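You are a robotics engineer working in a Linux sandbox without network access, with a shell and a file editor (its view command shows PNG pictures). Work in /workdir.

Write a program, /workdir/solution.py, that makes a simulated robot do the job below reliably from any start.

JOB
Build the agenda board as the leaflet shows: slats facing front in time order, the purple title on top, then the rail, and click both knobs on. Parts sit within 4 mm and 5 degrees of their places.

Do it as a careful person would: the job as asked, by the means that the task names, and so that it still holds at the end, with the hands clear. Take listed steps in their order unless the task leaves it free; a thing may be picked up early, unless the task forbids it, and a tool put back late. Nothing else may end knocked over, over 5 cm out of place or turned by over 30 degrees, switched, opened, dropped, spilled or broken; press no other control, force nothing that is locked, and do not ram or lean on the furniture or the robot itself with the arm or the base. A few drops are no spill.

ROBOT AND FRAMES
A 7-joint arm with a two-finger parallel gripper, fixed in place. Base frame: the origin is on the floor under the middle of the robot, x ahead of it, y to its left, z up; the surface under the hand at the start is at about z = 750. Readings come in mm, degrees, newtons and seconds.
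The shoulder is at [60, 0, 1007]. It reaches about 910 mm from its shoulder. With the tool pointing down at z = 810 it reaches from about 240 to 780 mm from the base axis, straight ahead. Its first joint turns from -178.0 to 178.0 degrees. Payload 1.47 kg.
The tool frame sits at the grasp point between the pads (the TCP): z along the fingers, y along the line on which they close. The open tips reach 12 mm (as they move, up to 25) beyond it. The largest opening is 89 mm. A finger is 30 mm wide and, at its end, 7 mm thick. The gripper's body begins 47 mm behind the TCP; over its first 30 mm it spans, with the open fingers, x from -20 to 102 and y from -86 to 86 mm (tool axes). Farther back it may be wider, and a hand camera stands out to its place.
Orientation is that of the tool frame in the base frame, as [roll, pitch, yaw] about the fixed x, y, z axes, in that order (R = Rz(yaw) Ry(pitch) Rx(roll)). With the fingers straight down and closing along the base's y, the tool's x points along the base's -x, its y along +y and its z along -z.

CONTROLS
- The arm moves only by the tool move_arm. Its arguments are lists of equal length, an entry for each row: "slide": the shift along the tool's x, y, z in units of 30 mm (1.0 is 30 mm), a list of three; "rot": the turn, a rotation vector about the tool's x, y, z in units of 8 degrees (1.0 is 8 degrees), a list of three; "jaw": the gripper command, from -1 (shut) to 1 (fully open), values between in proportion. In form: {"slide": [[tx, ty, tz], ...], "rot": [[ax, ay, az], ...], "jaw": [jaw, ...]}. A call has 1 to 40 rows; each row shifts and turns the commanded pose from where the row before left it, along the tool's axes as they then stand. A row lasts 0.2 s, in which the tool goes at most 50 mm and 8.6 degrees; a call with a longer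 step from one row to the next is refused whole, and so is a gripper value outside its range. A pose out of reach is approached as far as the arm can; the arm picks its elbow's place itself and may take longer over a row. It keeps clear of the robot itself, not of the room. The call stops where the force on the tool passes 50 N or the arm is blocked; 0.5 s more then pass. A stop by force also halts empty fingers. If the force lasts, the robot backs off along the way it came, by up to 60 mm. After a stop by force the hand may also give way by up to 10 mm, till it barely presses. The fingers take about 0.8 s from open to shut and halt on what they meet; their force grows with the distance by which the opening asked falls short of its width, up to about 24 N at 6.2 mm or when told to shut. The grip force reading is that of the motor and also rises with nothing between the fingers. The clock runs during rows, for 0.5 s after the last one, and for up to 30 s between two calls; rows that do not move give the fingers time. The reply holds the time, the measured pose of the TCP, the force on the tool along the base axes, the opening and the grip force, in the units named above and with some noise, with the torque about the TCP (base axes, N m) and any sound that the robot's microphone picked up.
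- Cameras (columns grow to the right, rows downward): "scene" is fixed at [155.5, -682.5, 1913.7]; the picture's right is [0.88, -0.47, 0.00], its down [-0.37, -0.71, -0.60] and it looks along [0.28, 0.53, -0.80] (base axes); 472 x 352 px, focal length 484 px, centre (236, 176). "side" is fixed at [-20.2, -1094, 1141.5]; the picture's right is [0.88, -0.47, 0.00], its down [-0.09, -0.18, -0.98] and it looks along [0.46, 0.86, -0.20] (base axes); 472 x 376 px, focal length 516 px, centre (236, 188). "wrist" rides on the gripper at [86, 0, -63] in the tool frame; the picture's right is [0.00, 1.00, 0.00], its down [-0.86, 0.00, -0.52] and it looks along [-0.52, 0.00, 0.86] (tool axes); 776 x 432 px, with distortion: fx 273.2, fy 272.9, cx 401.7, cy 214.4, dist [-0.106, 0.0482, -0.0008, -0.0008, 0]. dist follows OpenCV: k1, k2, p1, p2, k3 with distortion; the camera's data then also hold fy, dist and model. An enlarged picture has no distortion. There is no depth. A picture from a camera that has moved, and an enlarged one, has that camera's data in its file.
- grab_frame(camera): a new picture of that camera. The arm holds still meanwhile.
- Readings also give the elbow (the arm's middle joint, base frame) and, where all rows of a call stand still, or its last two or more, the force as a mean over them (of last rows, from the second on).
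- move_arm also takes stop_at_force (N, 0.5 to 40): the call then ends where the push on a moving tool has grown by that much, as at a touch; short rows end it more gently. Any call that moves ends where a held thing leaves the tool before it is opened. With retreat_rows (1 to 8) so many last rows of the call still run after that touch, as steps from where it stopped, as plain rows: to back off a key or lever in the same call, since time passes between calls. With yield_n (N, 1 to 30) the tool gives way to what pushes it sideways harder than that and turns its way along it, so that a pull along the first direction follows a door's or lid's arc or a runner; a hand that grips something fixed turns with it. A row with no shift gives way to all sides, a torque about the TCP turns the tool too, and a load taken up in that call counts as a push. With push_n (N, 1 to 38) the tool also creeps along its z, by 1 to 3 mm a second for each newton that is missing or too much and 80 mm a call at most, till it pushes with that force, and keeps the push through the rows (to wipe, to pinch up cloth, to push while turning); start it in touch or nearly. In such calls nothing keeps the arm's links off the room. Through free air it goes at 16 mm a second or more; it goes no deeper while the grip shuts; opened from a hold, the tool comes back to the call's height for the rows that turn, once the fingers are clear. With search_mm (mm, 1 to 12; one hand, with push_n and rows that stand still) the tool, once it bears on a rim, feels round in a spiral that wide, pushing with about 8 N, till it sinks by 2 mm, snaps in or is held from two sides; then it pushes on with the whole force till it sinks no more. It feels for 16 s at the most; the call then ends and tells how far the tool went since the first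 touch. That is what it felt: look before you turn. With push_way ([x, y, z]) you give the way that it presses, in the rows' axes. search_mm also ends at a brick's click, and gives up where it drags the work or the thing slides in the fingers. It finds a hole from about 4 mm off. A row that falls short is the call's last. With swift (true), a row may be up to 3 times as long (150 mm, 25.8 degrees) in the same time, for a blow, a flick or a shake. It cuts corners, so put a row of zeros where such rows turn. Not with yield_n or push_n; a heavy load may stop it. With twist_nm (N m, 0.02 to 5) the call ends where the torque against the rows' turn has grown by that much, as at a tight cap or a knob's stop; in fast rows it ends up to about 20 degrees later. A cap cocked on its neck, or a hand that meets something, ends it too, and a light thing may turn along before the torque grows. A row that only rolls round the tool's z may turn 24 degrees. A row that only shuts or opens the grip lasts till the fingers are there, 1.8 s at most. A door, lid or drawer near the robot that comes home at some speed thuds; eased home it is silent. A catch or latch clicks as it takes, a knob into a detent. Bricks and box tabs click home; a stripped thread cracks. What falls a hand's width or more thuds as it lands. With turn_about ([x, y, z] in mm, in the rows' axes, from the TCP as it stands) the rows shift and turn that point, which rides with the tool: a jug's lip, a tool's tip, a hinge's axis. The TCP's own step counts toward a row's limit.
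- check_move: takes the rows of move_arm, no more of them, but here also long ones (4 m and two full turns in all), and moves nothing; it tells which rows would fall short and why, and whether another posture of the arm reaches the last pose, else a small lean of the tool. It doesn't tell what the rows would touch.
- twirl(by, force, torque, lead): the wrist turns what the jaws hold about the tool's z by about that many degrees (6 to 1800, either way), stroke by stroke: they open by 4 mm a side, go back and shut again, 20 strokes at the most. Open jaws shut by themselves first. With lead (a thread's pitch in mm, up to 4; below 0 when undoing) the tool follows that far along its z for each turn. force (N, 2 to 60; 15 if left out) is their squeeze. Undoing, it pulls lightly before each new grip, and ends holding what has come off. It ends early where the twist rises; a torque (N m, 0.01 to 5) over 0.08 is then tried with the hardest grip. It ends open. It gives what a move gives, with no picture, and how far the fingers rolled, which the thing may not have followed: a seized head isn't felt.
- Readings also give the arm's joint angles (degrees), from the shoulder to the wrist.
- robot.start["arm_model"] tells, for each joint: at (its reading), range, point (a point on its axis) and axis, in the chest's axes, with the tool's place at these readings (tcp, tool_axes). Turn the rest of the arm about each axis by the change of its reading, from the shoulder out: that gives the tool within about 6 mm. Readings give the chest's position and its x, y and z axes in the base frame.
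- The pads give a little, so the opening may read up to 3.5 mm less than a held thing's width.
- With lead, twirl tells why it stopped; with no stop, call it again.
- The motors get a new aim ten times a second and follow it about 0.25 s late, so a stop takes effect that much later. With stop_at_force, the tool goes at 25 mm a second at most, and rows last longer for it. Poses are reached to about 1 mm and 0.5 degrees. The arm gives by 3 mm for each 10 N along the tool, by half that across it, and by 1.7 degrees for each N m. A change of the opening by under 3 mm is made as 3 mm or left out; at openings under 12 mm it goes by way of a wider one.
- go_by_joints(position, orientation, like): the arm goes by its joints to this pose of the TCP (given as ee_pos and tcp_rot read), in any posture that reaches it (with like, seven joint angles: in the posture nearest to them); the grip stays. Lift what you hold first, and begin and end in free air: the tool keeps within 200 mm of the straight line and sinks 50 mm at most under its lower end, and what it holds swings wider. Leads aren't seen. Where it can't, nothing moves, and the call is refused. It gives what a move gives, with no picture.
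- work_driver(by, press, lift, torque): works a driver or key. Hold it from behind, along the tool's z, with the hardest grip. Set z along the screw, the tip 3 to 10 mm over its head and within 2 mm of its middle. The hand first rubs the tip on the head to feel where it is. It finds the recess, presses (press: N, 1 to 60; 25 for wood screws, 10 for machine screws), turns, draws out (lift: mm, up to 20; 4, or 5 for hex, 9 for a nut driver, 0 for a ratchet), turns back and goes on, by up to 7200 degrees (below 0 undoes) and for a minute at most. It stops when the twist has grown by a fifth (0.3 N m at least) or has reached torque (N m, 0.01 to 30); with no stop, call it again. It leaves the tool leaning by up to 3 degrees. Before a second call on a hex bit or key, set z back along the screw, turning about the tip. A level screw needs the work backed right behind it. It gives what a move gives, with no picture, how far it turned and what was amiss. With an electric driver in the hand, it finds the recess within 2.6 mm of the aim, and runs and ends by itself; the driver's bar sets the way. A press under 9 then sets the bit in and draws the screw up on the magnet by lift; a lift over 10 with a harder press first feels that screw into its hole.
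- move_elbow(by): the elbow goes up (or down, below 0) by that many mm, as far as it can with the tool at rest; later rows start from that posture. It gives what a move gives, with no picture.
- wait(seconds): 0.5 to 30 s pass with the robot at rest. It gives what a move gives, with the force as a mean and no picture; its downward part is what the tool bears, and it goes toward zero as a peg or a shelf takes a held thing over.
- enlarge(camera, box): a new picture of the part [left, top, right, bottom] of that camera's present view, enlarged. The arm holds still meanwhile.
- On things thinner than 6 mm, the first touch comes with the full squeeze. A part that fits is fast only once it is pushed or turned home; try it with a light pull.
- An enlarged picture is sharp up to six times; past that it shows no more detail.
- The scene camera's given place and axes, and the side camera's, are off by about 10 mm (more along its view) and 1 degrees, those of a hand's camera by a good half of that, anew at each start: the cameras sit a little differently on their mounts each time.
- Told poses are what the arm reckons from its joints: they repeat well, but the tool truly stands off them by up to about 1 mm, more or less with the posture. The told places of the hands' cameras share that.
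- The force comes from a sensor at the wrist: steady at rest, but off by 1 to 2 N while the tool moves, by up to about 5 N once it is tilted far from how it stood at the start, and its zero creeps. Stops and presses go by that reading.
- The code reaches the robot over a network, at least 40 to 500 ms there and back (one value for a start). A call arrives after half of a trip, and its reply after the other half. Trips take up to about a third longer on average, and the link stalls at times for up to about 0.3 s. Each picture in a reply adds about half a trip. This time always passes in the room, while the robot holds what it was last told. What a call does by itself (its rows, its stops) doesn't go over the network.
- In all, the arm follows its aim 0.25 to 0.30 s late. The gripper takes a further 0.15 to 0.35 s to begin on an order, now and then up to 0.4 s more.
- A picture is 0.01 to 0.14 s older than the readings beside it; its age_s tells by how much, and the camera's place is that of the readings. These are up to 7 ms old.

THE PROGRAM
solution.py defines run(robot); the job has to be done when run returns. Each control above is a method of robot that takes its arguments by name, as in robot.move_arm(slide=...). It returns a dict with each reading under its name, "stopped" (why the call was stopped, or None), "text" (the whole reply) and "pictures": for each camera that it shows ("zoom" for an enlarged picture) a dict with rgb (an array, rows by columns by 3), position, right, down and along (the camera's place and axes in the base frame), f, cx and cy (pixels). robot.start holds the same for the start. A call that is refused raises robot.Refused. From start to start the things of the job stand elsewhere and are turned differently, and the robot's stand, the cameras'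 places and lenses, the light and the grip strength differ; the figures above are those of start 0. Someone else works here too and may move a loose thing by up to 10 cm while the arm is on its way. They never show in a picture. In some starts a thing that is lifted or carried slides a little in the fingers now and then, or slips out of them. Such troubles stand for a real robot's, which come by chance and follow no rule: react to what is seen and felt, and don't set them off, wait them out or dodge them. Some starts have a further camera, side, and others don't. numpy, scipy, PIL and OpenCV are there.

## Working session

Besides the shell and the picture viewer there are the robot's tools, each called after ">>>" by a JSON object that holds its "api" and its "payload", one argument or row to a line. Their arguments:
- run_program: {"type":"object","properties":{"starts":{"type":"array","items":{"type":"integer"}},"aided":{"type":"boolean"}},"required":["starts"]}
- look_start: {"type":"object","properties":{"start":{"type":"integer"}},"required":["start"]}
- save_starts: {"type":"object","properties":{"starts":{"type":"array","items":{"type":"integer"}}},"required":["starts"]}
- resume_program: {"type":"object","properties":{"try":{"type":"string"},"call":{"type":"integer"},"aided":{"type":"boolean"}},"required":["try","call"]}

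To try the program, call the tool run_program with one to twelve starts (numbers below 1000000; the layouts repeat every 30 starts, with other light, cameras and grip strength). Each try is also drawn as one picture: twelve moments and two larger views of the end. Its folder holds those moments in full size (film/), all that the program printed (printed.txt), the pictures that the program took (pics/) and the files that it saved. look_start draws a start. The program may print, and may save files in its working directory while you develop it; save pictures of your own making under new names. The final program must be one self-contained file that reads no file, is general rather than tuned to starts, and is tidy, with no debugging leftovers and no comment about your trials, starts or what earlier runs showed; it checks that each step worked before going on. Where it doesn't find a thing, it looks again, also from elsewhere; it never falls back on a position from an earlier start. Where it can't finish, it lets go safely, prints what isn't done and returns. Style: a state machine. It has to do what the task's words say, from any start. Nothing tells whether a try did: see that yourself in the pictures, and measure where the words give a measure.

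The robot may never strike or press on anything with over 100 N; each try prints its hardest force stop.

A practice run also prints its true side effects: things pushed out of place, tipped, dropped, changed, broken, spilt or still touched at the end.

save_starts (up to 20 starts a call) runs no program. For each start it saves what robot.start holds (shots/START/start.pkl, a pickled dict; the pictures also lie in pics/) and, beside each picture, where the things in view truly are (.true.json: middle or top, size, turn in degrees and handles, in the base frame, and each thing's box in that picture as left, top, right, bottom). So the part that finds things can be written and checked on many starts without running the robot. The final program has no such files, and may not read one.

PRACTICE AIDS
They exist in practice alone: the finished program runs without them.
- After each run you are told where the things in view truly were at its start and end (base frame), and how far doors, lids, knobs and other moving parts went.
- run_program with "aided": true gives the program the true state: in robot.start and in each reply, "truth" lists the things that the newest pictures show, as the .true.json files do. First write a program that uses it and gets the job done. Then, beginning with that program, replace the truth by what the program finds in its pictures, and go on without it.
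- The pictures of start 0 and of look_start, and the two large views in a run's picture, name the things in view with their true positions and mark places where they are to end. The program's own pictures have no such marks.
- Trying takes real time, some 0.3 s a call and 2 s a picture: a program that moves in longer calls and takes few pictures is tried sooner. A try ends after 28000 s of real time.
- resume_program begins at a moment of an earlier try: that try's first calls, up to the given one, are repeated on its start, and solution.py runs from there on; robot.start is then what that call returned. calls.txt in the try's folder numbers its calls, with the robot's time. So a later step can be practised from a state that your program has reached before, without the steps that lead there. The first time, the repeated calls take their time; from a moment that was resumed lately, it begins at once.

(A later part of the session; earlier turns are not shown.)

```bash
cd /workdir && dev/build.sh && wc -l src/*.py solution.py && cat src/g_builder.py
```

```text
   284 src/a_geometry.py
   285 src/b_vision.py
   117 src/c_survey.py
   173 src/d_motion.py
   163 src/e_arm.py
   182 src/f_grasps.py
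   879 src/g_builder.py
  2168 solution.py
  4251 total


# ------------------------------------------------------------------------------- builder

class State(enum.Enum):
    SURVEY = enum.auto()
    STUDY = enum.auto()
    ORIENT = enum.auto()
    FIND = enum.auto()
    PLAN = enum.auto()
    DRAG = enum.auto()
    PICK = enum.auto()
    GAUGE = enum.auto()
    CARRY = enum.auto()
    INSERT = enum.auto()
    RELEASE = enum.auto()
    CHECK = enum.auto()
    SET_DOWN = enum.auto()
    RECOVER = enum.auto()
    FINISH = enum.auto()
    DONE = enum.auto()


@dataclass(eq=False)
class Step:
    name: str
    seat: np.ndarray        # where the part belongs, in the plinth's frame
    done: bool = False

    @property
    def rise(self):
        """The height above the seat from which the part is put in."""
        top = PLINTH_HEIGHT if self.name == "post" else POST_TOP + PIN_HEIGHT
        return top + 9 - self.seat[2, 3]


@dataclass(eq=False)
class Move:
    """One part's way in one grasp."""
    grasp: Grasp
    source: np.ndarray
    direct: bool            # false where the part is only set down to be grasped anew
    clutter: np.ndarray     # boxes for what stands around the source
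    place: np.ndarray = None


def leaflet_steps(plinth):
    """The steps in the leaflet's order; of two like parts the farther one comes first."""
    seats = sorted(POST_SEATS, key=lambda seat: -norm((plinth @ seat)[:3, 3] - SHOULDER))
    return [*[Step("post", seat) for seat in seats],
            *[Step(name, level(z=PLINTH_HEIGHT + k * SLAT_HEIGHT)) for k, name in enumerate(SLAT_HUES)],
            Step("rail", level(z=POST_TOP)),
            *[Step("knob", seat @ level(PIN_X, 0, POST_HEIGHT + RAIL_HEIGHT)) for seat in seats]]


TABLE_BOX = box((0, 1400), (-1000, 1000), (TABLE - 100, TABLE - 4))
LOW_THINGS = raised(TABLE_BOX, 34)
EYE_HEIGHT, SURVEY_HEIGHT, FARTHEST = 1135.0, 1260.0, 900.0
SURVEY_EYES = [((470, -210), (470, 290)), ((560, -330), (400, 30), (560, 400)),
               ((620, -100), (380, -300), (620, 220), (330, 420))]
STUDY_VIEWS = [((0, -190), 40), ((150, 0), -100), ((0, 190), -40), ((-150, 0), 100)]
NEUTRAL = aimed((450, 50, 1150), 0, 20)
GREATEST_WEIGHT = 2.3       # newtons; a greater load means that the holder comes along
PATIENCE = 10


class Builder:
    """The state machine. Each state is a method that returns the next state."""

    def __init__(self, robot):
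        self.arm = Arm(robot)
        self.steps = leaflet_steps(np.eye(4))
        self.plan_view = self.plinth = None
        self.plinth_seen = self.front_known = False
        self.table_edge = np.inf
        self.leads = {name: [] for name in KINDS}      # where parts are thought to be
        self.loose = {name: [] for name in KINDS}      # measured poses of parts yet to be used
        self.left_at = {}                              # where the hand last let go of a part
        self.astray = set()                            # parts that may lie anywhere, in any way
        self.prints = {}                               # each slat's print as seen upright
        self.move = None
        self.held = None                               # the part's pose in the tool frame
        self.clear_height = 0.0                        # where the last descent began
        self.spread = np.zeros(2)                      # how the posts' tops stand apart beyond plan
        self.surveys = self.setbacks = 0
        self.troubled = None
        self.failures = []                             # tool poses of this step's failed grasps

    def run(self):
        state = State.SURVEY
        while state is not State.DONE:
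            try:
                state = getattr(self, state.name.lower())()
            except (Trouble, self.arm.robot.Refused) as trouble:
                print(f"{state.name}: {trouble}")
                self.troubled, self.setbacks = state, self.setbacks + 1
                state = State.RECOVER if self.setbacks < PATIENCE + 3 else State.FINISH

    # What is known

    @property
    def step(self):
        return next((step for step in self.steps if not step.done), None)

    @property
    def kind(self):
        return KINDS[self.step.name]

    @property
    def seat(self):
        return self.plinth @ self.step.seat

    @property
    def front(self):
        return bearing(-self.plinth[:3, 1])

    def offset(self, at):
        """How far the corners of the step's part at that pose are from where they belong."""
        corners = self.kind.shape.corners
        return min(norm(mapped(at @ level(yaw=turn) - self.seat, corners), axis=1).max()
                   for turn in self.kind.symmetries)

    def over_plinth(self, at):
        return (np.abs((inv(self.plinth) @ at)[:2, 3]) < PLINTH.high[:2]).all()

    def needed(self, name):
        return sum(step.name == name and not step.done for step in self.steps)

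    def built(self, plinth):
        """The boxes of the parts that are in place."""
        return np.concatenate([NOTHING, *[plinth @ step.seat @ KINDS[step.name].shape.boxes
                                          for step in self.steps if step.done]])

    def things(self, besides=None):
        """The boxes of the board and of the free posts, but for the part at `besides`."""
        if self.plinth is None:
            return NOTHING
        free = max(0, self.needed("post") - (self.held is not None))
        standing = [(PLINTH, self.plinth),
                    *[(KINDS[step.name].shape, self.plinth @ step.seat) for step in self.steps if step.done],
                    *[(POST, at) for at in (self.loose["post"] + self.leads["post"])[:free]]]
        return np.concatenate([NOTHING, *[at @ shape.boxes for shape, at in standing
                                          if besides is None or difference(at, besides)[0] > 6]])

    def obstacles(self, floor=TABLE_BOX, besides=None):
        wall = box((0, 1400), (min(self.table_edge + 15, 1000), 1400), (0, 2000))
        return np.concatenate([[floor, wall], self.things(besides)])

    def travel(self, goal, avoid=NOTHING):
        load = NOTHING if self.held is None else self.held @ self.kind.shape.boxes
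        clutter = NOTHING if self.move is None else self.move.clutter
        self.arm.travel(goal, np.concatenate([self.obstacles(LOW_THINGS), clutter, avoid]), load)

    def untwist(self):
        """Gives a twisted arm its usual posture back; whether that was needed."""
        twisted = self.arm.twisted
        if twisted:
            self.travel(NEUTRAL)
            self.arm.unfold(NEUTRAL)
        return twisted

    # Looking

    def view(self, eye, target, turn=0.0):
        """The tool pose for that view, moved away from the wall where it comes too near."""
        tool = self.arm.overlook(eye, target, turn)
        body = body_boxes(tool[None], finger_boxes(FULL_OPENING))[0]
        leftmost = (body[:, 1, 3] + np.abs(body[:, 1, :3]).sum(axis=1)).max()
        return level(y=min(0.0, self.table_edge - 15 - leftmost)) @ tool

    def look_at(self, shape, at, margin, way, slant=1.0):
        """A close picture of the shape from a place with a free view, if possible toward `way`;
        after a look in vain, from beside that."""
        if self.troubled in (State.FIND, State.ORIENT):
            way += (0, 25, -25)[self.setbacks % 3]
        points, middle = mapped(at, shape.points[::5]), mapped(at, shape.middle)
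        distance = slant * (120 if shape is SLAT else 80)
        eyes = [middle + distance * toward(way + turn) + (EYE_HEIGHT - middle[2]) * UP
                for turn in (0, 35, -35, 70, -70, 110, -110)]
        others = self.things(besides=at)
        hidden = [behind(others, eye, points).mean() + 0.04 * k for k, eye in enumerate(eyes)]
        self.arm.set_opening(FULL_OPENING)
        self.travel(self.view(eyes[np.argmin(hidden)], middle))
        picture = self.arm.close_picture(mapped(at, shape.corners), margin)
        if self.over_plinth(at):
            picture.camera = self.plinth @ inv(self.plinth_in_view()) @ picture.camera
        return picture

    def plinth_in_view(self):
        """The plinth's pose as it seems from where the arm stands, since the camera's told place
        errs with the arm's posture."""
        picture = self.arm.close_picture(mapped(self.plinth, PLINTH.corners), 12)
        at, support = locate([picture], PLINTH, self.plinth, (7, 7, 0, 0, 0, 0), (5, 5, 0, 0, 0, 0.3),
                             self.things(besides=self.plinth), tones=self.tones_of("dark"))
        return at if support > 0.6 else self.plinth

    def tones_of(self, look):
        """The function that makes things of that look stand out in a picture, if there is one."""
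        if look in ("dark", *SLAT_HUES):
            return lambda picture: look_of(picture.rgb, self.plan_view.colour, look)
        return None

    def coloured(self, picture, at, others):
        """Whether the step's part at that pose stands out by its colour, if it is a slat."""
        return self.kind is not SLATS or Sight(picture, SLAT, at, others).contrast(
            inv(picture.camera) @ at, self.tones_of(self.step.name)(picture)) > 0.3

    def measure(self, picture, guess, span=(4, 4, 3), turns=(0,)):
        """The exact pose of the step's part near `guess`; None if it doesn't show."""
        kind, others = self.kind, self.things(besides=guess)
        along, sideways, spin = np.minimum(span, kind.doubt)
        at, support = max((locate([picture], kind.shape, guess @ level(yaw=turn),
                                  (along, sideways, 0, 0, 0, spin), (along, sideways, 0.7, 0.2, 0.2, spin),
                                  others, kind.shape.centre(guess), self.tones_of(self.step.name))
                           for turn in turns), key=lambda result: result[1])
        return at if support > kind.proof and self.coloured(picture, at, others) else None

    def examine(self, lead):
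        """Looks closely at a lead; the exact pose of the part there, or None."""
        kind = self.kind
        if kind is not SLATS:
            picture = self.look_at(kind.shape, lead, 35, azimuth(lead[:3, 3]) + 180)
            return self.measure(picture, lead, kind.doubt, (0, 180) if kind is POSTS else (0,))
        first = None
        for _ in range(2):
            picture = self.look_at(SLAT, lead, 45, bearing(-lead[:3, 1]))
            at = self.measure(picture, lead, kind.doubt)
            if at is None:
                break
            if lettering([picture], at) > 0:
                self.prints[self.step.name] = print_pattern(picture, at)
                return at
            first, lead = at if first is None else first, at @ level(yaw=180)
        return first

    def search(self, lead):
        """Looks at a lead from two sides; the pose of the part there however it lies, or None."""
        kind, shape, tones = self.kind, self.kind.shape, self.tones_of(self.step.name)
        centre = shape.centre(lead)
        board = np.concatenate([self.plinth @ PLINTH.boxes, self.built(self.plinth)])
        pictures = [self.look_at(shape, lead, 50, bearing(side * centre[:3, 1]), 2.8 if kind is KNOBS else 1)
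                    for side in (1, -1)]
        ground = raised(centre, shape.heights(lead)[0] - centre[2, 3])
        guesses = [(lead, np.minimum(kind.stances[0][1], 4)),
                   *[(ground @ stance, sigma) for stance, sigma in kind.stances]]
        best, least = None, kind.proof + 0.1
        for at, sigma in guesses:
            if difference(shape.centre(at), centre)[0] < 30:
                for span in (np.multiply(sigma, (1, 1, 1, 0, 1, 1)), np.minimum(sigma, (3, 3, 3, 20, 2, 2))):
                    at, _ = locate(pictures, shape, at, span, sigma, board, shape.centre(at), tones)
                support = self.support_in(pictures, at, board)
                if support > least and shape.heights(at)[0] > TABLE - 4:
                    best, least = at, support
        return self.right_way_round(best, pictures) if kind is SLATS and best is not None else best

    def support_in(self, pictures, at, others):
        """How well the pictures that have it in view confirm the step's part at that pose. Each
        is fitted on its own, since views from far apart disagree a little."""
        shape = self.kind.shape
        views = [view for view in pictures if view.covered(mapped(at, shape.points), others).mean() < 0.5]
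        if not any(self.coloured(view, at, others) for view in views):
            return 0.0
        return np.mean([locate([view], shape, at, (1, 1, 0, 0, 0, 0), (1, 1, 0.5, 0, 0, 0), others,
                               shape.centre(at))[1] for view in views])

    def right_way_round(self, at, pictures):
        """Of the four poses in which a slat fills the same space, the one that agrees best with
        its print and with the way its ends pointed before."""
        before = self.left_at.get(self.step.name, np.zeros((4, 4)))[:3, 0]
        known = self.prints.get(self.step.name, 0.0)

        def agreement(way):
            likeness = max(0.5, *[(print_pattern(picture, way) * known).sum() for picture in pictures])
            return 4 * lettering(pictures, way) + 10 * likeness + way[:3, 0] @ before + 0.3 * way[2, 2]

        turns = (np.zeros(3), *180 * np.eye(3))
        return max((at @ pose(SLAT.middle, turn) @ pose(-SLAT.middle) for turn in turns), key=agreement)

    def measure_spread(self):
        """Measures the posts' tops, which may lean apart by more than the rail's holes allow."""
        picture = self.look_at(SLAT, raised(self.plinth, POST_TOP - SLAT_HEIGHT), 17, self.front)
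        posts = [self.plinth @ seat for seat in POST_SEATS]
        fits = [locate([picture], POST, post, (4, 4, 0, 0, 0, 0), (3, 3, 0, 0.1, 0.1, 0.5),
                       self.things(besides=post), raised(post, POST_HEIGHT)) for post in posts]
        if min(support for _, support in fits) > 0.5:
            right, left = [mapped(at - post, (0, 0, POST_HEIGHT)) for (at, _), post in zip(fits, posts)]
            self.spread = (right - left) @ self.plinth[:3, :2]

    # The part in the hand

    def between_pads(self):
        """The tool's frame without the grasp's tilt: x along the part, toward the camera."""
        return self.arm.tool @ pitched(-self.move.grasp.tilt)

    def in_front(self, at, depth=np.inf):
        """Points of the step's part at that pose on the camera's side of the fingers, from the
        farthest one to `depth` mm nearer."""
        points = mapped(inv(self.between_pads()) @ at, self.kind.shape.points)
        points = points[points[:, 0] > min(-14, points[:, 0].max() - 14)]
        reach = norm(points, axis=1)
        return mapped(self.between_pads(), points[reach > reach.max() - depth])

    def measure_held(self, also=np.zeros((0, 3)), others=()):
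        """Measures how the part sits in the hand: snugly as before, slid and tipped, or as the
< truncated lines 315-600 >
...r - 2), goal, step=5, stop_at_force=4)
        if difference(arm.tool, goal)[0] > (7 if unhindered else 3):
            raise Trouble(f"the hand did not get to the {name}")
        if grip.feel and not arm.slide(raised(goal, -grip.feel), step=1.5, stop_at_force=3):
            arm.slide(raised(arm.aim, 1.5))
        unladen = arm.load
        arm.set_opening(0)
        if not grip.width - 3.5 < arm.width < grip.width + 1.5:
            raise Trouble(f"the fingers missed the {name}")
        error = inv(arm.tool) @ goal
        self.held = pose(error[:3, 3] * (1, 0, 1), turn_of(error) * (0, 1, 0)) @ inv(grip.frame)
        self.loose[name] = [at for at in self.loose[name] if difference(at, source)[0] > 12]
        lifted = arm.slide(raised(arm.aim, lift), step=5, stop_at_force=12)
        if not (lifted and arm.load - unladen < GREATEST_WEIGHT) and not self.slipped_out():
            self.lower(source, beyond=0)
            self.let_go(source)
            raise Trouble(f"the {name} did not come free")
        return State.GAUGE

    def gauge(self):
        """Looks at the part in the hand, and lifts it further if it has slid down."""
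        if self.slipped_out():
            raise Trouble(f"the {self.step.name} slipped out")
        underside = self.underside()
        self.measure_held()
        self.keep_height(underside)
        return State.CARRY if self.move.direct and not self.barely_held() else State.SET_DOWN

    def carry(self):
        """Takes the part to just above its place, a little aside so that the place shows."""
        move, grip = self.move, self.move.grasp
        if max(difference(inv(self.held), grip.frame)) > 4:
            grip = replace(grip, frame=inv(self.held))
        move.place, cost = self.placing(grip)
        if cost == np.inf:
            move.direct = False
            return State.SET_DOWN
        goal = raised(move.place, self.step.rise) @ inv(self.held)
        heading, (forward, sideways, up) = heading_of(goal), self.kind.peek
        sideways *= np.sign(toward(heading + 90) @ (SHOULDER - goal[:3, 3]))
        shift = forward * toward(heading) + sideways * toward(heading + 90) + up * UP
        self.travel(within_reach(pose(shift) @ goal))
        self.clear_height = goal[2, 3]
        return State.INSERT

    def align(self):
        """Measures the held part and its place in one picture; returns the place."""
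        arm, place, underside = self.arm, self.move.place, self.underside()
        ahead = place[:3, 3] + 20 * toward(heading_of(arm.tool))
        post = min((self.plinth @ seat for seat in POST_SEATS), key=lambda at: norm(at[:2, 3] - ahead[:2]))
        points = mapped(post, box_corners((-12, 12), (-9, 9), (POST_HEIGHT, POST.high[2])))
        landmarks = [(POST, post, 5)]
        if self.kind is POSTS:
            points = mapped(place, box_corners((-30, 30), (-56, 56), (12,)))
            landmarks = [(PLINTH, self.plinth, 5)]
        elif self.kind is RAILS:
            midway = np.sign((inv(self.plinth) @ post)[0, 3]) * -self.spread / 2
            skew = np.degrees(self.spread[1] / (2 * HOLE_X))
            place = self.plinth @ level(*midway, 0, skew) @ inv(self.plinth) @ place
        elif self.kind is KNOBS:
            landmarks = [(RAIL, raised(self.plinth, POST_TOP), 5), (POST, post, 1.2)]
        picture = self.measure_held(points)
        if self.barely_held():
            raise Trouble(f"the {self.step.name} has slid in the fingers")
        middle, shift = points.mean(axis=0), np.eye(4)
        for shape, anchor, span in landmarks:
            others = [*arm.tool @ self.held @ self.kind.shape.boxes,
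                      *shift @ (NOTHING if shape is PLINTH else self.things(besides=anchor))]
            at, support = locate([picture], shape, shift @ anchor, (span, span, 0, 0, 0, 0),
                                 (span, span, span / 7, 0.1, 0.1, span / 10), others, shift @ level(*middle))
            if support > 0.45:
                shift = pose(mapped(at @ inv(anchor), middle) - middle)
            elif shape is landmarks[0][0]:
                self.plinth_seen = self.troubled is not State.INSERT
                raise Trouble("the board doesn't show where it was")
        self.keep_height(underside)
        return shift @ place

    def insert(self):
        """Puts the part into its place."""
        place = self.align()
        seated = self.thread_slat(place) if self.kind is SLATS else self.feel_in(place)
        if not seated:
            raise Trouble(f"the {self.step.name} stopped short of its place")
        if self.kind is KNOBS:
            self.click()
        return State.RELEASE

    def approach(self, *goals):
        if not self.arm.slide(*goals, step=5, stop_at_force=4):
            raise Trouble(f"the {self.step.name} was stopped above its place")

    def feel_in(self, place):
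        """Lowers the part; if it stops on a rim, tries again a little to each side."""
        arm, above = self.arm, raised(place, self.step.rise - 5) @ inv(self.held)
        self.approach(raised(above, 5), above)
        arm.settle(above, self.held[:3, 3])
        above, aside = arm.aim, 2.2 if self.kind is KNOBS else 1.4
        for turn in (0, 180, 90, 270):
            if self.lower(place):
                return True
            if above[2, 3] - arm.tool[2, 3] > 11:
                return False
            arm.slide(above, pose(aside * toward(heading_of(above) + turn)) @ above, step=5)
        return self.lower(place)

    def thread_slat(self, place):
        """Dips the end below the camera into its groove, pushes it home there to make room,
        then lets the other end in and lowers the slat."""
        arm = self.arm
        side = np.sign(place[:3, 0] @ toward(heading_of(arm.tool)))
        corner = level(side * SLAT.high[0])
        mouth = raised(place, POST_TOP + TABLE - place[2, 3]) @ corner
        start, dipped, home, flat, threaded = [
            mouth @ level(side * forward, 0, height) @ pitched(side * pitch) @ inv(self.held @ corner)
            for forward, height, pitch in ((-3, 4, 8), (-3, -6, 8), (0, -6, 8), (0.7, -9, 0), (0, -13, 0))]

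        def glide(origin, *goals):
            return arm.slide(*arm.aim @ inv(origin) @ goals, step=2, stop_at_force=3.5)

        self.approach(start)
        arm.settle(start, (self.held @ corner)[:3, 3])
        if not glide(start, dipped):
            return False
        glide(dipped, home)
        return glide(home, flat, threaded) and self.lower(place)

    def lower(self, place, beyond=2.0):
        """Lowers the part until it rests; whether it has gone all the way down."""
        arm, seated = self.arm, (place @ inv(self.held))[2, 3]
        for force, allowed in ((5, 2.5), (9, 7)):
            arm.slide(raised(arm.aim, seated - arm.tool[2, 3] - beyond), step=5, stop_at_force=force)
            if self.slipped_out():
                raise Trouble(f"the {self.step.name} slipped out")
            if arm.tool[2, 3] - seated < allowed:
                return True
        return False

    def click(self):
        """Presses the knob home, harder if no click is heard."""
        arm = self.arm
        arm.sounds = ""
        for force in (19, 32):
            if arm.slide(raised(arm.aim, -force - 3), step=2, stop_at_force=force):
                arm.slide(raised(arm.aim, arm.tool[2, 3] - arm.aim[2, 3]), step=4)
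            if "snap" in arm.sounds:
                return
        raise Trouble("the knob did not click")

    def let_go(self, at, height=0.0):
        """Opens the fingers and takes them clear of the part, which is then thought to be at
        `at`, and up to that height at least."""
        arm, grip, name = self.arm, self.move.grasp, self.step.name
        arm.set_opening(grip.opening)
        self.held, self.left_at[name] = None, at
        self.leads[name].insert(0, at)
        arm.leave(max(height, arm.aim[2, 3] + grip.hover, self.kind.shape.heights(at)[1] + 38))

    def release(self):
        """Lets go, once a picture shows that the part has not tipped in the fingers."""
        arm = self.arm
        if self.kind in (POSTS, RAILS):
            self.measure_held(others=self.things())
            if (arm.tool @ self.held)[2, 2] < np.cos(np.radians(3.5 if self.kind is POSTS else 2.0)):
                raise Trouble(f"the {self.step.name} has tipped on its way in")
        self.let_go(self.move.place, arm.aim[2, 3] + self.step.rise)
        return State.CHECK

    def check(self):
        """Looks at the board from the front: the part has to show in its place. If the very
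        first one doesn't, the plinth is measured anew."""
        name = self.step.name
        sightings = (self.measure(self.look_at(self.kind.shape, self.seat, 15, self.front + turn), self.seat)
                     for turn in (0, 45, -45))
        at = next((at for at in sightings if at is not None), None)
        if at is None or (self.kind is not KNOBS and self.offset(at) > 4):
            self.astray.add(name)
            self.plinth_seen = self.steps[0].done
            raise Trouble(f"the {name} doesn't show in its place")
        self.leads[name].pop(0)
        return self.next_step()

    def next_step(self):
        self.left_at.pop(self.step.name, None)
        self.step.done = True
        self.setbacks, self.troubled, self.failures = 0, None, []
        return State.FINISH if self.step is None else State.FIND

    # Grasping anew

    def table_places(self, stance):
        """Poses of the held part in that stance on bare spots of the table, each with a cost."""
        grounds = np.array([level(x, y, TABLE, yaw) for x in range(380, 621, 40)
                            for y in range(-360, 361, 40) for yaw in range(0, 360, 30)])
        cube = box_corners((-1, 1), (-1, 1), (-1, 1))
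        points = mapped(stance, np.vstack([self.kind.shape.points[::12],
                                           *[mapped(part, cube) for part in inv(self.held) @ HAND_BODY]]))
        outlines = np.array([mapped(ground, points[points[:, 2] < 45]) for ground in grounds])
        return [(200 / room + difference(ground, self.plinth)[0] / 300, ground @ stance)
                for ground, room in zip(grounds, self.plan_view.clearance(outlines).min(axis=1)) if room > 25]

    def best_resting_place(self):
        """The place from which the held part is best grasped anew: on the table, or for a slat
        flat on the posts' tops, where the fingers get at its faces."""
        kind, held_by = self.kind, replace(self.move.grasp, frame=inv(self.held))
        obstacles, prospects = self.obstacles(), self.prospects()
        groups = [(self.table_places(stance), [prospect for prospect in prospects
                                               if np.allclose(prospect[1].stance, stance)])
                  for stance in np.unique([held_by.onto, held_by.stance], axis=0)]
        if kind is SLATS:
            groups.append(([(8.0, self.plinth @ level(0, 0, POST_TOP, yaw) @ stance)
                            for yaw in (0, 180) for stance in FLAT_SLATS], prospects))
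        best, least = None, np.inf
        for places, onward in sorted(groups, key=lambda group: group[1][0][0]):
            for cost, place in sorted(places, key=lambda option: option[0]):
                if cost + onward[0][0] + 2.5 > least:
                    break
                place, strained = easiest(kind, replace(held_by, stance=place), place, kind.lift + 15, obstacles)
                if strained < np.inf:
                    further, move = self.best_move(place, onward, least=least - cost - strained)
                    if move is not None:
                        best, least = place, cost + strained + further
        if best is None:
            raise Trouble(f"there is no place to lay the {self.step.name} down")
        return best

    def set_down(self):
        """Lays the part down to grasp it anew, or puts it back if it is still over where it was."""
        arm, place = self.arm, self.move.source
        beside_board = self.offset(place) > 60
        still_there = norm((arm.tool @ self.held - place)[:2, 3]) < 8 and (
            self.move.direct or self.barely_held())
        if not (beside_board and still_there):
            if not (beside_board and self.kind is RAILS):
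                place = self.best_resting_place()
            self.travel(raised(place, self.kind.lift + 15) @ inv(self.held))
            with contextlib.suppress(Trouble):
                self.gauge()
        self.clear_height = arm.aim[2, 3]
        self.approach(raised(place, self.kind.lift) @ inv(self.held))
        if not self.lower(place, beyond=8):
            raise Trouble(f"the {self.step.name} can't be set down there")
        self.let_go(place)
        self.setbacks += 1
        return self.next_try()

    # When something goes wrong

    def next_try(self, survey=False):
        if self.setbacks > PATIENCE:
            return State.FINISH
        name = self.step.name
        if survey or not (self.plinth_seen and self.leads[name] + self.loose[name]):
            return State.SURVEY
        self.leads[name][:0], self.loose[name] = self.loose[name], []
        return State.FIND

    def recover(self):
        """Draws the hand back and takes the step up again where that makes sense."""
        arm, move = self.arm, self.move
        if self.slipped_out():
            at_board = self.troubled in (State.INSERT, State.RELEASE)
            below = raised(arm.tool @ self.held, TABLE - self.underside())
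            self.astray.add(self.step.name)
            self.let_go(move.place if at_board else below, self.clear_height)
            return State.CHECK if at_board and self.kind is not KNOBS else self.next_try(survey=True)
        if self.troubled in (State.PICK, State.GAUGE):
            self.failures.append(move.grasp.tipped(move.source) @ move.grasp.frame)
        if self.held is None:
            arm.set_opening(max(arm.opening, 0 if move is None else move.grasp.opening))
            arm.leave(self.clear_height)
            return self.next_try()
        arm.rise_to(self.clear_height)
        worth_retrying = self.plinth_seen and self.troubled is not State.GAUGE and self.setbacks % 3
        return State.GAUGE if worth_retrying else State.SET_DOWN

    def finish(self):
        """Leaves the hand empty and clear, and tells what is not done."""
        arm, missing = self.arm, [step.name for step in self.steps if not step.done]
        print("Not done: " + ", ".join(missing) if missing else "The agenda board is built.")
        with contextlib.suppress(arm.robot.Refused):
            if self.held is not None:
                arm.slide(raised(arm.aim, TABLE - self.underside()), step=5, stop_at_force=5)
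                self.let_go(arm.tool @ self.held)
            arm.rise_to(TABLE + POST_TOP + 80)
        return State.DONE


def run(robot):
    Builder(robot).run()
```

```bash
cd /workdir && sed -n 310,602p src/g_builder.py; rm -rf tmp/src_030; cp -r src tmp/src_030
```

```text
            pictures.append(arm.close_picture(self.in_front(expected), 10))

        def fit(guess, span, sigma):
            return locate(pictures, kind.shape, guess, span, sigma, others, pivot, self.tones_of(name))

        forward, sink, tip = kind.play
        snug = (1.2, 1.2, 0, 0, min(tip, 1.2), 0), (1, 1, forward / 10, 0.2, tip / 6, 0.3)
        at, support = fit(expected, *snug)
        unmoved = difference(at @ inv(expected) @ pivot, pivot)[0] < 1.9
        if support < 0.8 or not unmoved:
            rival = max(fit(expected, (forward, 1.2, sink, 0, tip, 0), (forward / 2, 1, 8, 0.2, tip / 2, 0.3)),
                        fit(arm.tool @ inv(self.move.grasp.frame), *snug), key=lambda result: result[1])
            if rival[1] > support + 0.12 * unmoved:
                at, support = rival
        if support < 0.45:
            raise Trouble(f"the {name} doesn't show in the hand")
        self.held = inv(arm.tool) @ at
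        return pictures[0]

    def barely_held(self):
        """Whether the part has slid so far that the fingers have little left of it."""
        grip = self.move.grasp
        return (grip.stance @ (inv(self.held) - grip.frame))[2, 3] > max(grip.hover - 23, 4)

    def slipped_out(self):
        return self.held is not None and self.arm.width < self.move.grasp.width / 2 - 1

    def underside(self):
        return mapped(self.arm.tool @ self.held, self.kind.shape.corners)[:, 2].min()

    def keep_height(self, underside):
        """Rises by as much as the held part has sunk below that height."""
        sunk = underside - self.underside()
        if sunk > 3:
            self.arm.rise_to(self.arm.aim[2, 3] + sunk)

    # Finding the things

    def survey(self):
        """Takes wide pictures of the whole table, from other places each time."""
        pictures = []
        self.arm.set_opening(FULL_OPENING)
        for x, y in SURVEY_EYES[self.surveys % len(SURVEY_EYES)]:
            view = self.view(np.array([x, y, SURVEY_HEIGHT]), np.array([x + 110.0, y, TABLE]))
            if not (self.surveys or pictures):
                self.arm.unfold(view)
            self.travel(view)
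            pictures.append(self.arm.wide_picture())
        self.plan_view = Survey(pictures, self.built(self.plinth))
        self.table_edge = max(self.plan_view.edge, self.table_edge if self.surveys else 0.0)
        self.surveys += 1
        if not self.plinth_seen:
            return State.STUDY
        self.spot_parts()
        return State.FIND

    def spotted(self, look, z, *patch):
        """The best few patches of that look that the arm can get to."""
        return [at for at in self.plan_view.spot(look, TABLE + z, *patch)
                if norm(at[:2, 3]) < FARTHEST][:3 + (look == "black")]

    def usual_leads(self, name):
        """Poses of the part as it is laid out, beside the plinth."""
        if name == "post":
            leads = [block @ level(yaw=turn) @ level(-BLOCK_SOCKET_X, 0, HOLDER_FLOOR)
                     for block in self.spotted("wood", 30, 110, 60, 6, 12) for turn in (0, 180)]
        elif name == "rail":
            leads = [raised(at, REST_HEIGHT) for at in self.spotted("metal", 22, 248, 22, 5, 10)]
        elif name == "knob":
            leads = self.spotted("black", 15, 17, 17, 12, 14)
        else:
            leads = [raised(at, HOLDER_FLOOR) @ level(yaw=180 * (at[:2, 1] @ at[:2, 3] < 0))
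                     for at in self.spotted(name, 27, 200, 6, 9, 10)]
        return [at for at in leads if not self.over_plinth(at)]

    def stray_leads(self, name):
        """Poses in which the part may have come to rest after a fall."""
        near = self.left_at.get(name, self.plinth)
        if name == "post":
            leads = [*self.spotted("metal", POST_HEIGHT, 12, 12, 12, 14, near),
                     *[at @ LYING_POSTS[0] for at in self.spotted("metal", 20, 200, 20, 5, 10, near)]]
        elif name == "rail":
            leads = [raised(at, REST_HEIGHT) for at in self.spotted("metal", 14, 248, 22, 8, 10, near)]
        elif name == "knob":
            leads = self.spotted("black", 15, 17, 17, 12, 14, near)
        else:
            leads = [*[raised(at, 17) for at in self.spotted(name, 18, 200, 14, 22, 10, near)],
                     raised(self.plinth, POST_TOP)]
        return [at for at in leads if difference(at, near)[0] < 600]

    def spot_parts(self):
        """Takes leads for the parts that are still needed from the newest survey."""
        for name in filter(self.needed, KINDS):
            known = [self.left_at[name]] if name in self.left_at else []
            strays = self.stray_leads(name) if name in self.astray else []
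            self.leads[name], self.loose[name] = known + self.loose[name] + strays + self.usual_leads(name), []

    def circle_plinth(self, guess):
        """Pictures from all sides with the plinth's pose in each, as far as they show it. The
        places differ from one survey to the next."""
        pictures, sightings = [], []
        for side, turn in STUDY_VIEWS:
            eye = mapped(guess @ level(yaw=25 * (self.surveys - 1)), (*side, EYE_HEIGHT + 10 - TABLE))
            view = self.view(eye, guess[:3, 3], turn)
            self.travel(view)
            if self.untwist():
                self.travel(view)
            span, spin = (28, 4) if sightings else (42, 20)
            picture = self.arm.close_picture(mapped(guess, PLINTH.corners), span + 7)
            fits = [(guess, 0.0)]
            for spans in ((span, span, 16, 0, 0, spin), (10, 10, 24, 0, 0, 2)):
                fits.append(locate([picture], PLINTH, fits[-1][0], spans, (20, 20, 12, 1, 1, 12),
                                   self.built(guess), tones=self.tones_of("dark")))
            at, support = max(fits, key=lambda fit: fit[1])
            if support < 0.6:
                break
            pictures, sightings = pictures + [picture], sightings + [at]
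            guess = mean_level(sightings)
        return pictures, sightings

    def study(self):
        """Measures the plinth and calibrates the camera."""
        begun = self.steps[0].done
        for guess in [self.plinth] * begun + self.spotted("dark", 22, 270, 110, 6, 14):
            pictures, sightings = self.circle_plinth(guess)
            if len(pictures) == len(STUDY_VIEWS):
                mount, plinth, support = calibrate(pictures, sightings, self.built(sightings[0]))
                if support > 0.7:
                    break
        else:
            raise Trouble("the plinth was not found")
        self.arm.mount = mount
        for picture in pictures + self.plan_view.pictures:
            picture.camera = picture.told @ mount
        if not begun:
            self.steps = leaflet_steps(plinth)
        elif plinth[:3, 0] @ self.plinth[:3, 0] < 0:
            plinth = plinth @ level(yaw=180)
        self.plinth, self.plinth_seen = plinth, True
        self.plan_view = Survey(self.plan_view.pictures, self.built(self.plinth))
        self.spot_parts()
        return State.FIND

    def orient(self):
        """Tells the board's front by the lettering on the plinth, now that no post can hide it."""
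        ways = [self.plinth, self.plinth @ level(yaw=180)]
        pictures = [self.look_at(PLINTH, way, 12, bearing(-way[:3, 1]), 2.6) for way in ways]
        scores = [lettering(pictures, way, PLINTH_FACE) for way in ways]
        if np.ptp(scores) < 0.8:
            raise Trouble("the plinth's front doesn't show")
        self.plinth, self.front_known = ways[np.argmax(scores)], True
        self.steps[len(POST_SEATS):] = leaflet_steps(self.plinth)[len(POST_SEATS):]
        return State.FIND

    def find(self):
        """Measures the next part; of the posts both, since either may go first."""
        self.untwist()
        if self.kind is SLATS and not self.front_known:
            return State.ORIENT
        if self.kind is RAILS:
            self.measure_spread()
        name = self.step.name
        leads, loose = self.leads[name], self.loose[name]
        used = [self.plinth @ step.seat for step in self.steps if step.done and step.name == name]
        while leads and len(loose) < (self.needed(name) if name == "post" else 1):
            at = self.search(leads[0]) if name in self.astray else self.examine(leads[0])
            leads.pop(0)
            if at is not None and all(difference(at, other)[0] > 15 for other in loose + used):
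                if self.kind is not KNOBS and self.offset(at) < 6:
                    return self.next_step()
                loose.append(at)
        if not loose:
            if self.troubled is State.FIND:
                self.astray.add(name)
            raise Trouble(f"the {name} was not found")
        return State.PLAN

    # Moving a part

    def placing(self, grip, besides=None):
        """The part's pose in its place that suits the grasp best, and the strain there."""
        return easiest(self.kind, grip, self.seat, self.step.rise, self.obstacles(besides=besides))

    def prospects(self, besides=None):
        """Each grasp with the cost of bringing the part into its place from it, the cheapest
        first, and with whether that is done without grasping anew."""
        kind = self.kind
        costs = [self.placing(grip, besides)[1] for grip in kind.grasps]
        detour = REGRASP_COST + min(grip.cost + cost for grip, cost in zip(kind.grasps, costs))
        return sorted(((grip.cost + min(cost, detour), grip, cost < detour) for grip, cost
                       in itertools.zip_longest(kind.grasps + kind.fetching, costs, fillvalue=np.inf)),
                      key=lambda prospect: prospect[0])

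    def clutter_around(self, at):
        """Boxes for what stands around the step's part, unless a holder gives it room."""
        if self.kind is not KNOBS and self.step.name not in self.astray:
            return NOTHING
        view = Survey([*self.plan_view.pictures, self.arm.wide_picture()], self.built(self.plinth))
        return view.clutter(mapped(at, self.kind.shape.points[::3]))

    def best_move(self, at, prospects, clutter=NOTHING, least=np.inf):
        """The least cost of taking the step's part from that pose, and the move; None for the
        move if none costs less than `least`."""
        kind, obstacles, best = self.kind, self.obstacles(besides=at), None
        for onward, grip, direct in prospects:
            if onward + 0.5 < least:
                source, cost = easiest(kind, grip, grip.tipped(at), kind.lift, obstacles, clutter,
                                       self.failures)
                if onward + cost < least:
                    least = onward + cost
                    best = Move(grip, source @ inv(grip.tipped(UPRIGHT)), direct, clutter)
        return least, best

    def plan(self):
        """Chooses the part and the grasp, and whether it has to be grasped anew on the way."""
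        _, self.move = min((self.best_move(at, self.prospects(at), self.clutter_around(at))
                            for at in self.loose[self.step.name]), key=lambda option: option[0])
        return State.DRAG if self.move is None else State.PICK

    def best_drag(self, at):
        """The tool pose that touches the part's top, and the shift after which it is best grasped.
        A rail that stands on its edge is drawn crosswise, so that it falls flat."""
        shape, prospects, clutter = self.kind.shape, self.prospects(at), self.clutter_around(at)
        obstacles, centre = self.obstacles(besides=at), shape.centre(at)
        length = (shape.high - shape.low).max()
        tops = mapped(raised(centre, shape.heights(at)[1] - centre[2, 3]),
                      [(share * length, 0, 0) for share in (0, 0.35, -0.35) if abs(share) * length < 100])
        tools = [aimed((0, 0, 0), heading, tilt) for heading in range(0, 360, 30) for tilt in (-20, 5, 25, 45)]
        touches = [pose(top - lowest_tip(tool)) @ tool for top in tops for tool in tools]
        touches = [touch for touch in touches if strain(touch[None], 0, obstacles) < np.inf]
        options, angles, after = [(np.inf, None, None)], range(0, 360, 30), at
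        if self.kind is RAILS and at[2, 2] < 0.7:
            angles = bearing(at[:3, 0]) + np.array([60, 90, 120, 240, 270, 300])
            after = raised(centre, shape.heights(at)[0] - centre[2, 3])
        for distance, angle in itertools.product((60, 120), angles):
            way = np.array([pose(share * distance * toward(angle)) for share in (0, 0.25, 0.5, 0.75, 1)])
            swept = way[1:, None] @ at @ shape.boxes
            if gaps(swept, obstacles).min() > 0 and self.plan_view.clearance((way @ centre)[-1:, :3, 3]) > 5:
                cost = (self.best_move(way[-1] @ after, prospects, clutter)[0] + distance / 30
                        - gaps(swept, clutter, 5.0).min())
                options += [(cost + strain(way @ touch, 0, obstacles, clutter), touch, way[-1])
                            for touch in touches if cost < np.inf]
        return min(options, key=lambda option: option[0])[1:]

    def drag(self):
        """Draws a part that no grasp gets at into the open, with the shut fingertips on its top."""
        arm, name = self.arm, self.step.name
        at, self.loose[name] = self.loose[name][0], []
        touch, shift = self.best_drag(at)
        if touch is None:
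            raise Trouble(f"the {name} or its place is out of reach")
        arm.set_opening(0)
        self.travel(raised(touch, 30))
        self.clear_height = arm.aim[2, 3]
        if arm.slide(raised(touch, -20), step=3, stop_at_force=3):
            raise Trouble(f"the {name} is no longer there")
        pressed = raised(arm.aim, -1.5)
        arm.slide(pressed, shift @ pressed, step=5, stop_at_force=15)
        arm.rise_to(self.clear_height)
        self.left_at[name] = shift @ at
        self.leads[name][:0] = [shift @ at, at]
        self.astray.add(name)
        self.setbacks += 1
        return self.next_try()

    def pick(self):
        """Makes sure from close by that the part is still there, grips it and lifts it."""
        arm, kind, name, move, grip = self.arm, self.kind, self.step.name, self.move, self.move.grasp
        goal, hand = grip.tipped(move.source) @ grip.frame, [*HAND_BODY, *finger_boxes(grip.opening)]
        lift = max(headroom(goal @ hand, move.clutter, kind.lift),
                   headroom(move.source @ kind.shape.boxes, self.things(besides=move.source), kind.lift))
        arm.set_opening(grip.opening)
        if arm.elbow_drift > 20 and gaps(arm_boxes(goal[None]), self.things(), 60.0)[0] < 60:
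            arm.unfold(arm.aim)
        self.travel(within_reach(withdrawn(goal, max(grip.hover, lift))), move.source @ kind.shape.boxes)
        self.clear_height = arm.aim[2, 3]
        source = self.measure(arm.close_picture(self.in_front(move.source), 10), move.source)
        if source is None:
            raise Trouble(f"the {name} is no longer there")
        move.source, goal = source, grip.tipped(source) @ grip.frame
        unhindered = arm.slide(withdrawn(goal, grip.hover - 2), goal, step=5, stop_at_force=4)
        if difference(arm.tool, goal)[0] > (7 if unhindered else 3):
            raise Trouble(f"the hand did not get to the {name}")
        if grip.feel and not arm.slide(raised(goal, -grip.feel), step=1.5, stop_at_force=3):
            arm.slide(raised(arm.aim, 1.5))
        unladen = arm.load
        arm.set_opening(0)
        if not grip.width - 3.5 < arm.width < grip.width + 1.5:
            raise Trouble(f"the fingers missed the {name}")
        error = inv(arm.tool) @ goal
        self.held = pose(error[:3, 3] * (1, 0, 1), turn_of(error) * (0, 1, 0)) @ inv(grip.frame)
        self.loose[name] = [at for at in self.loose[name] if difference(at, source)[0] > 12]
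        lifted = arm.slide(raised(arm.aim, lift), step=5, stop_at_force=12)
```

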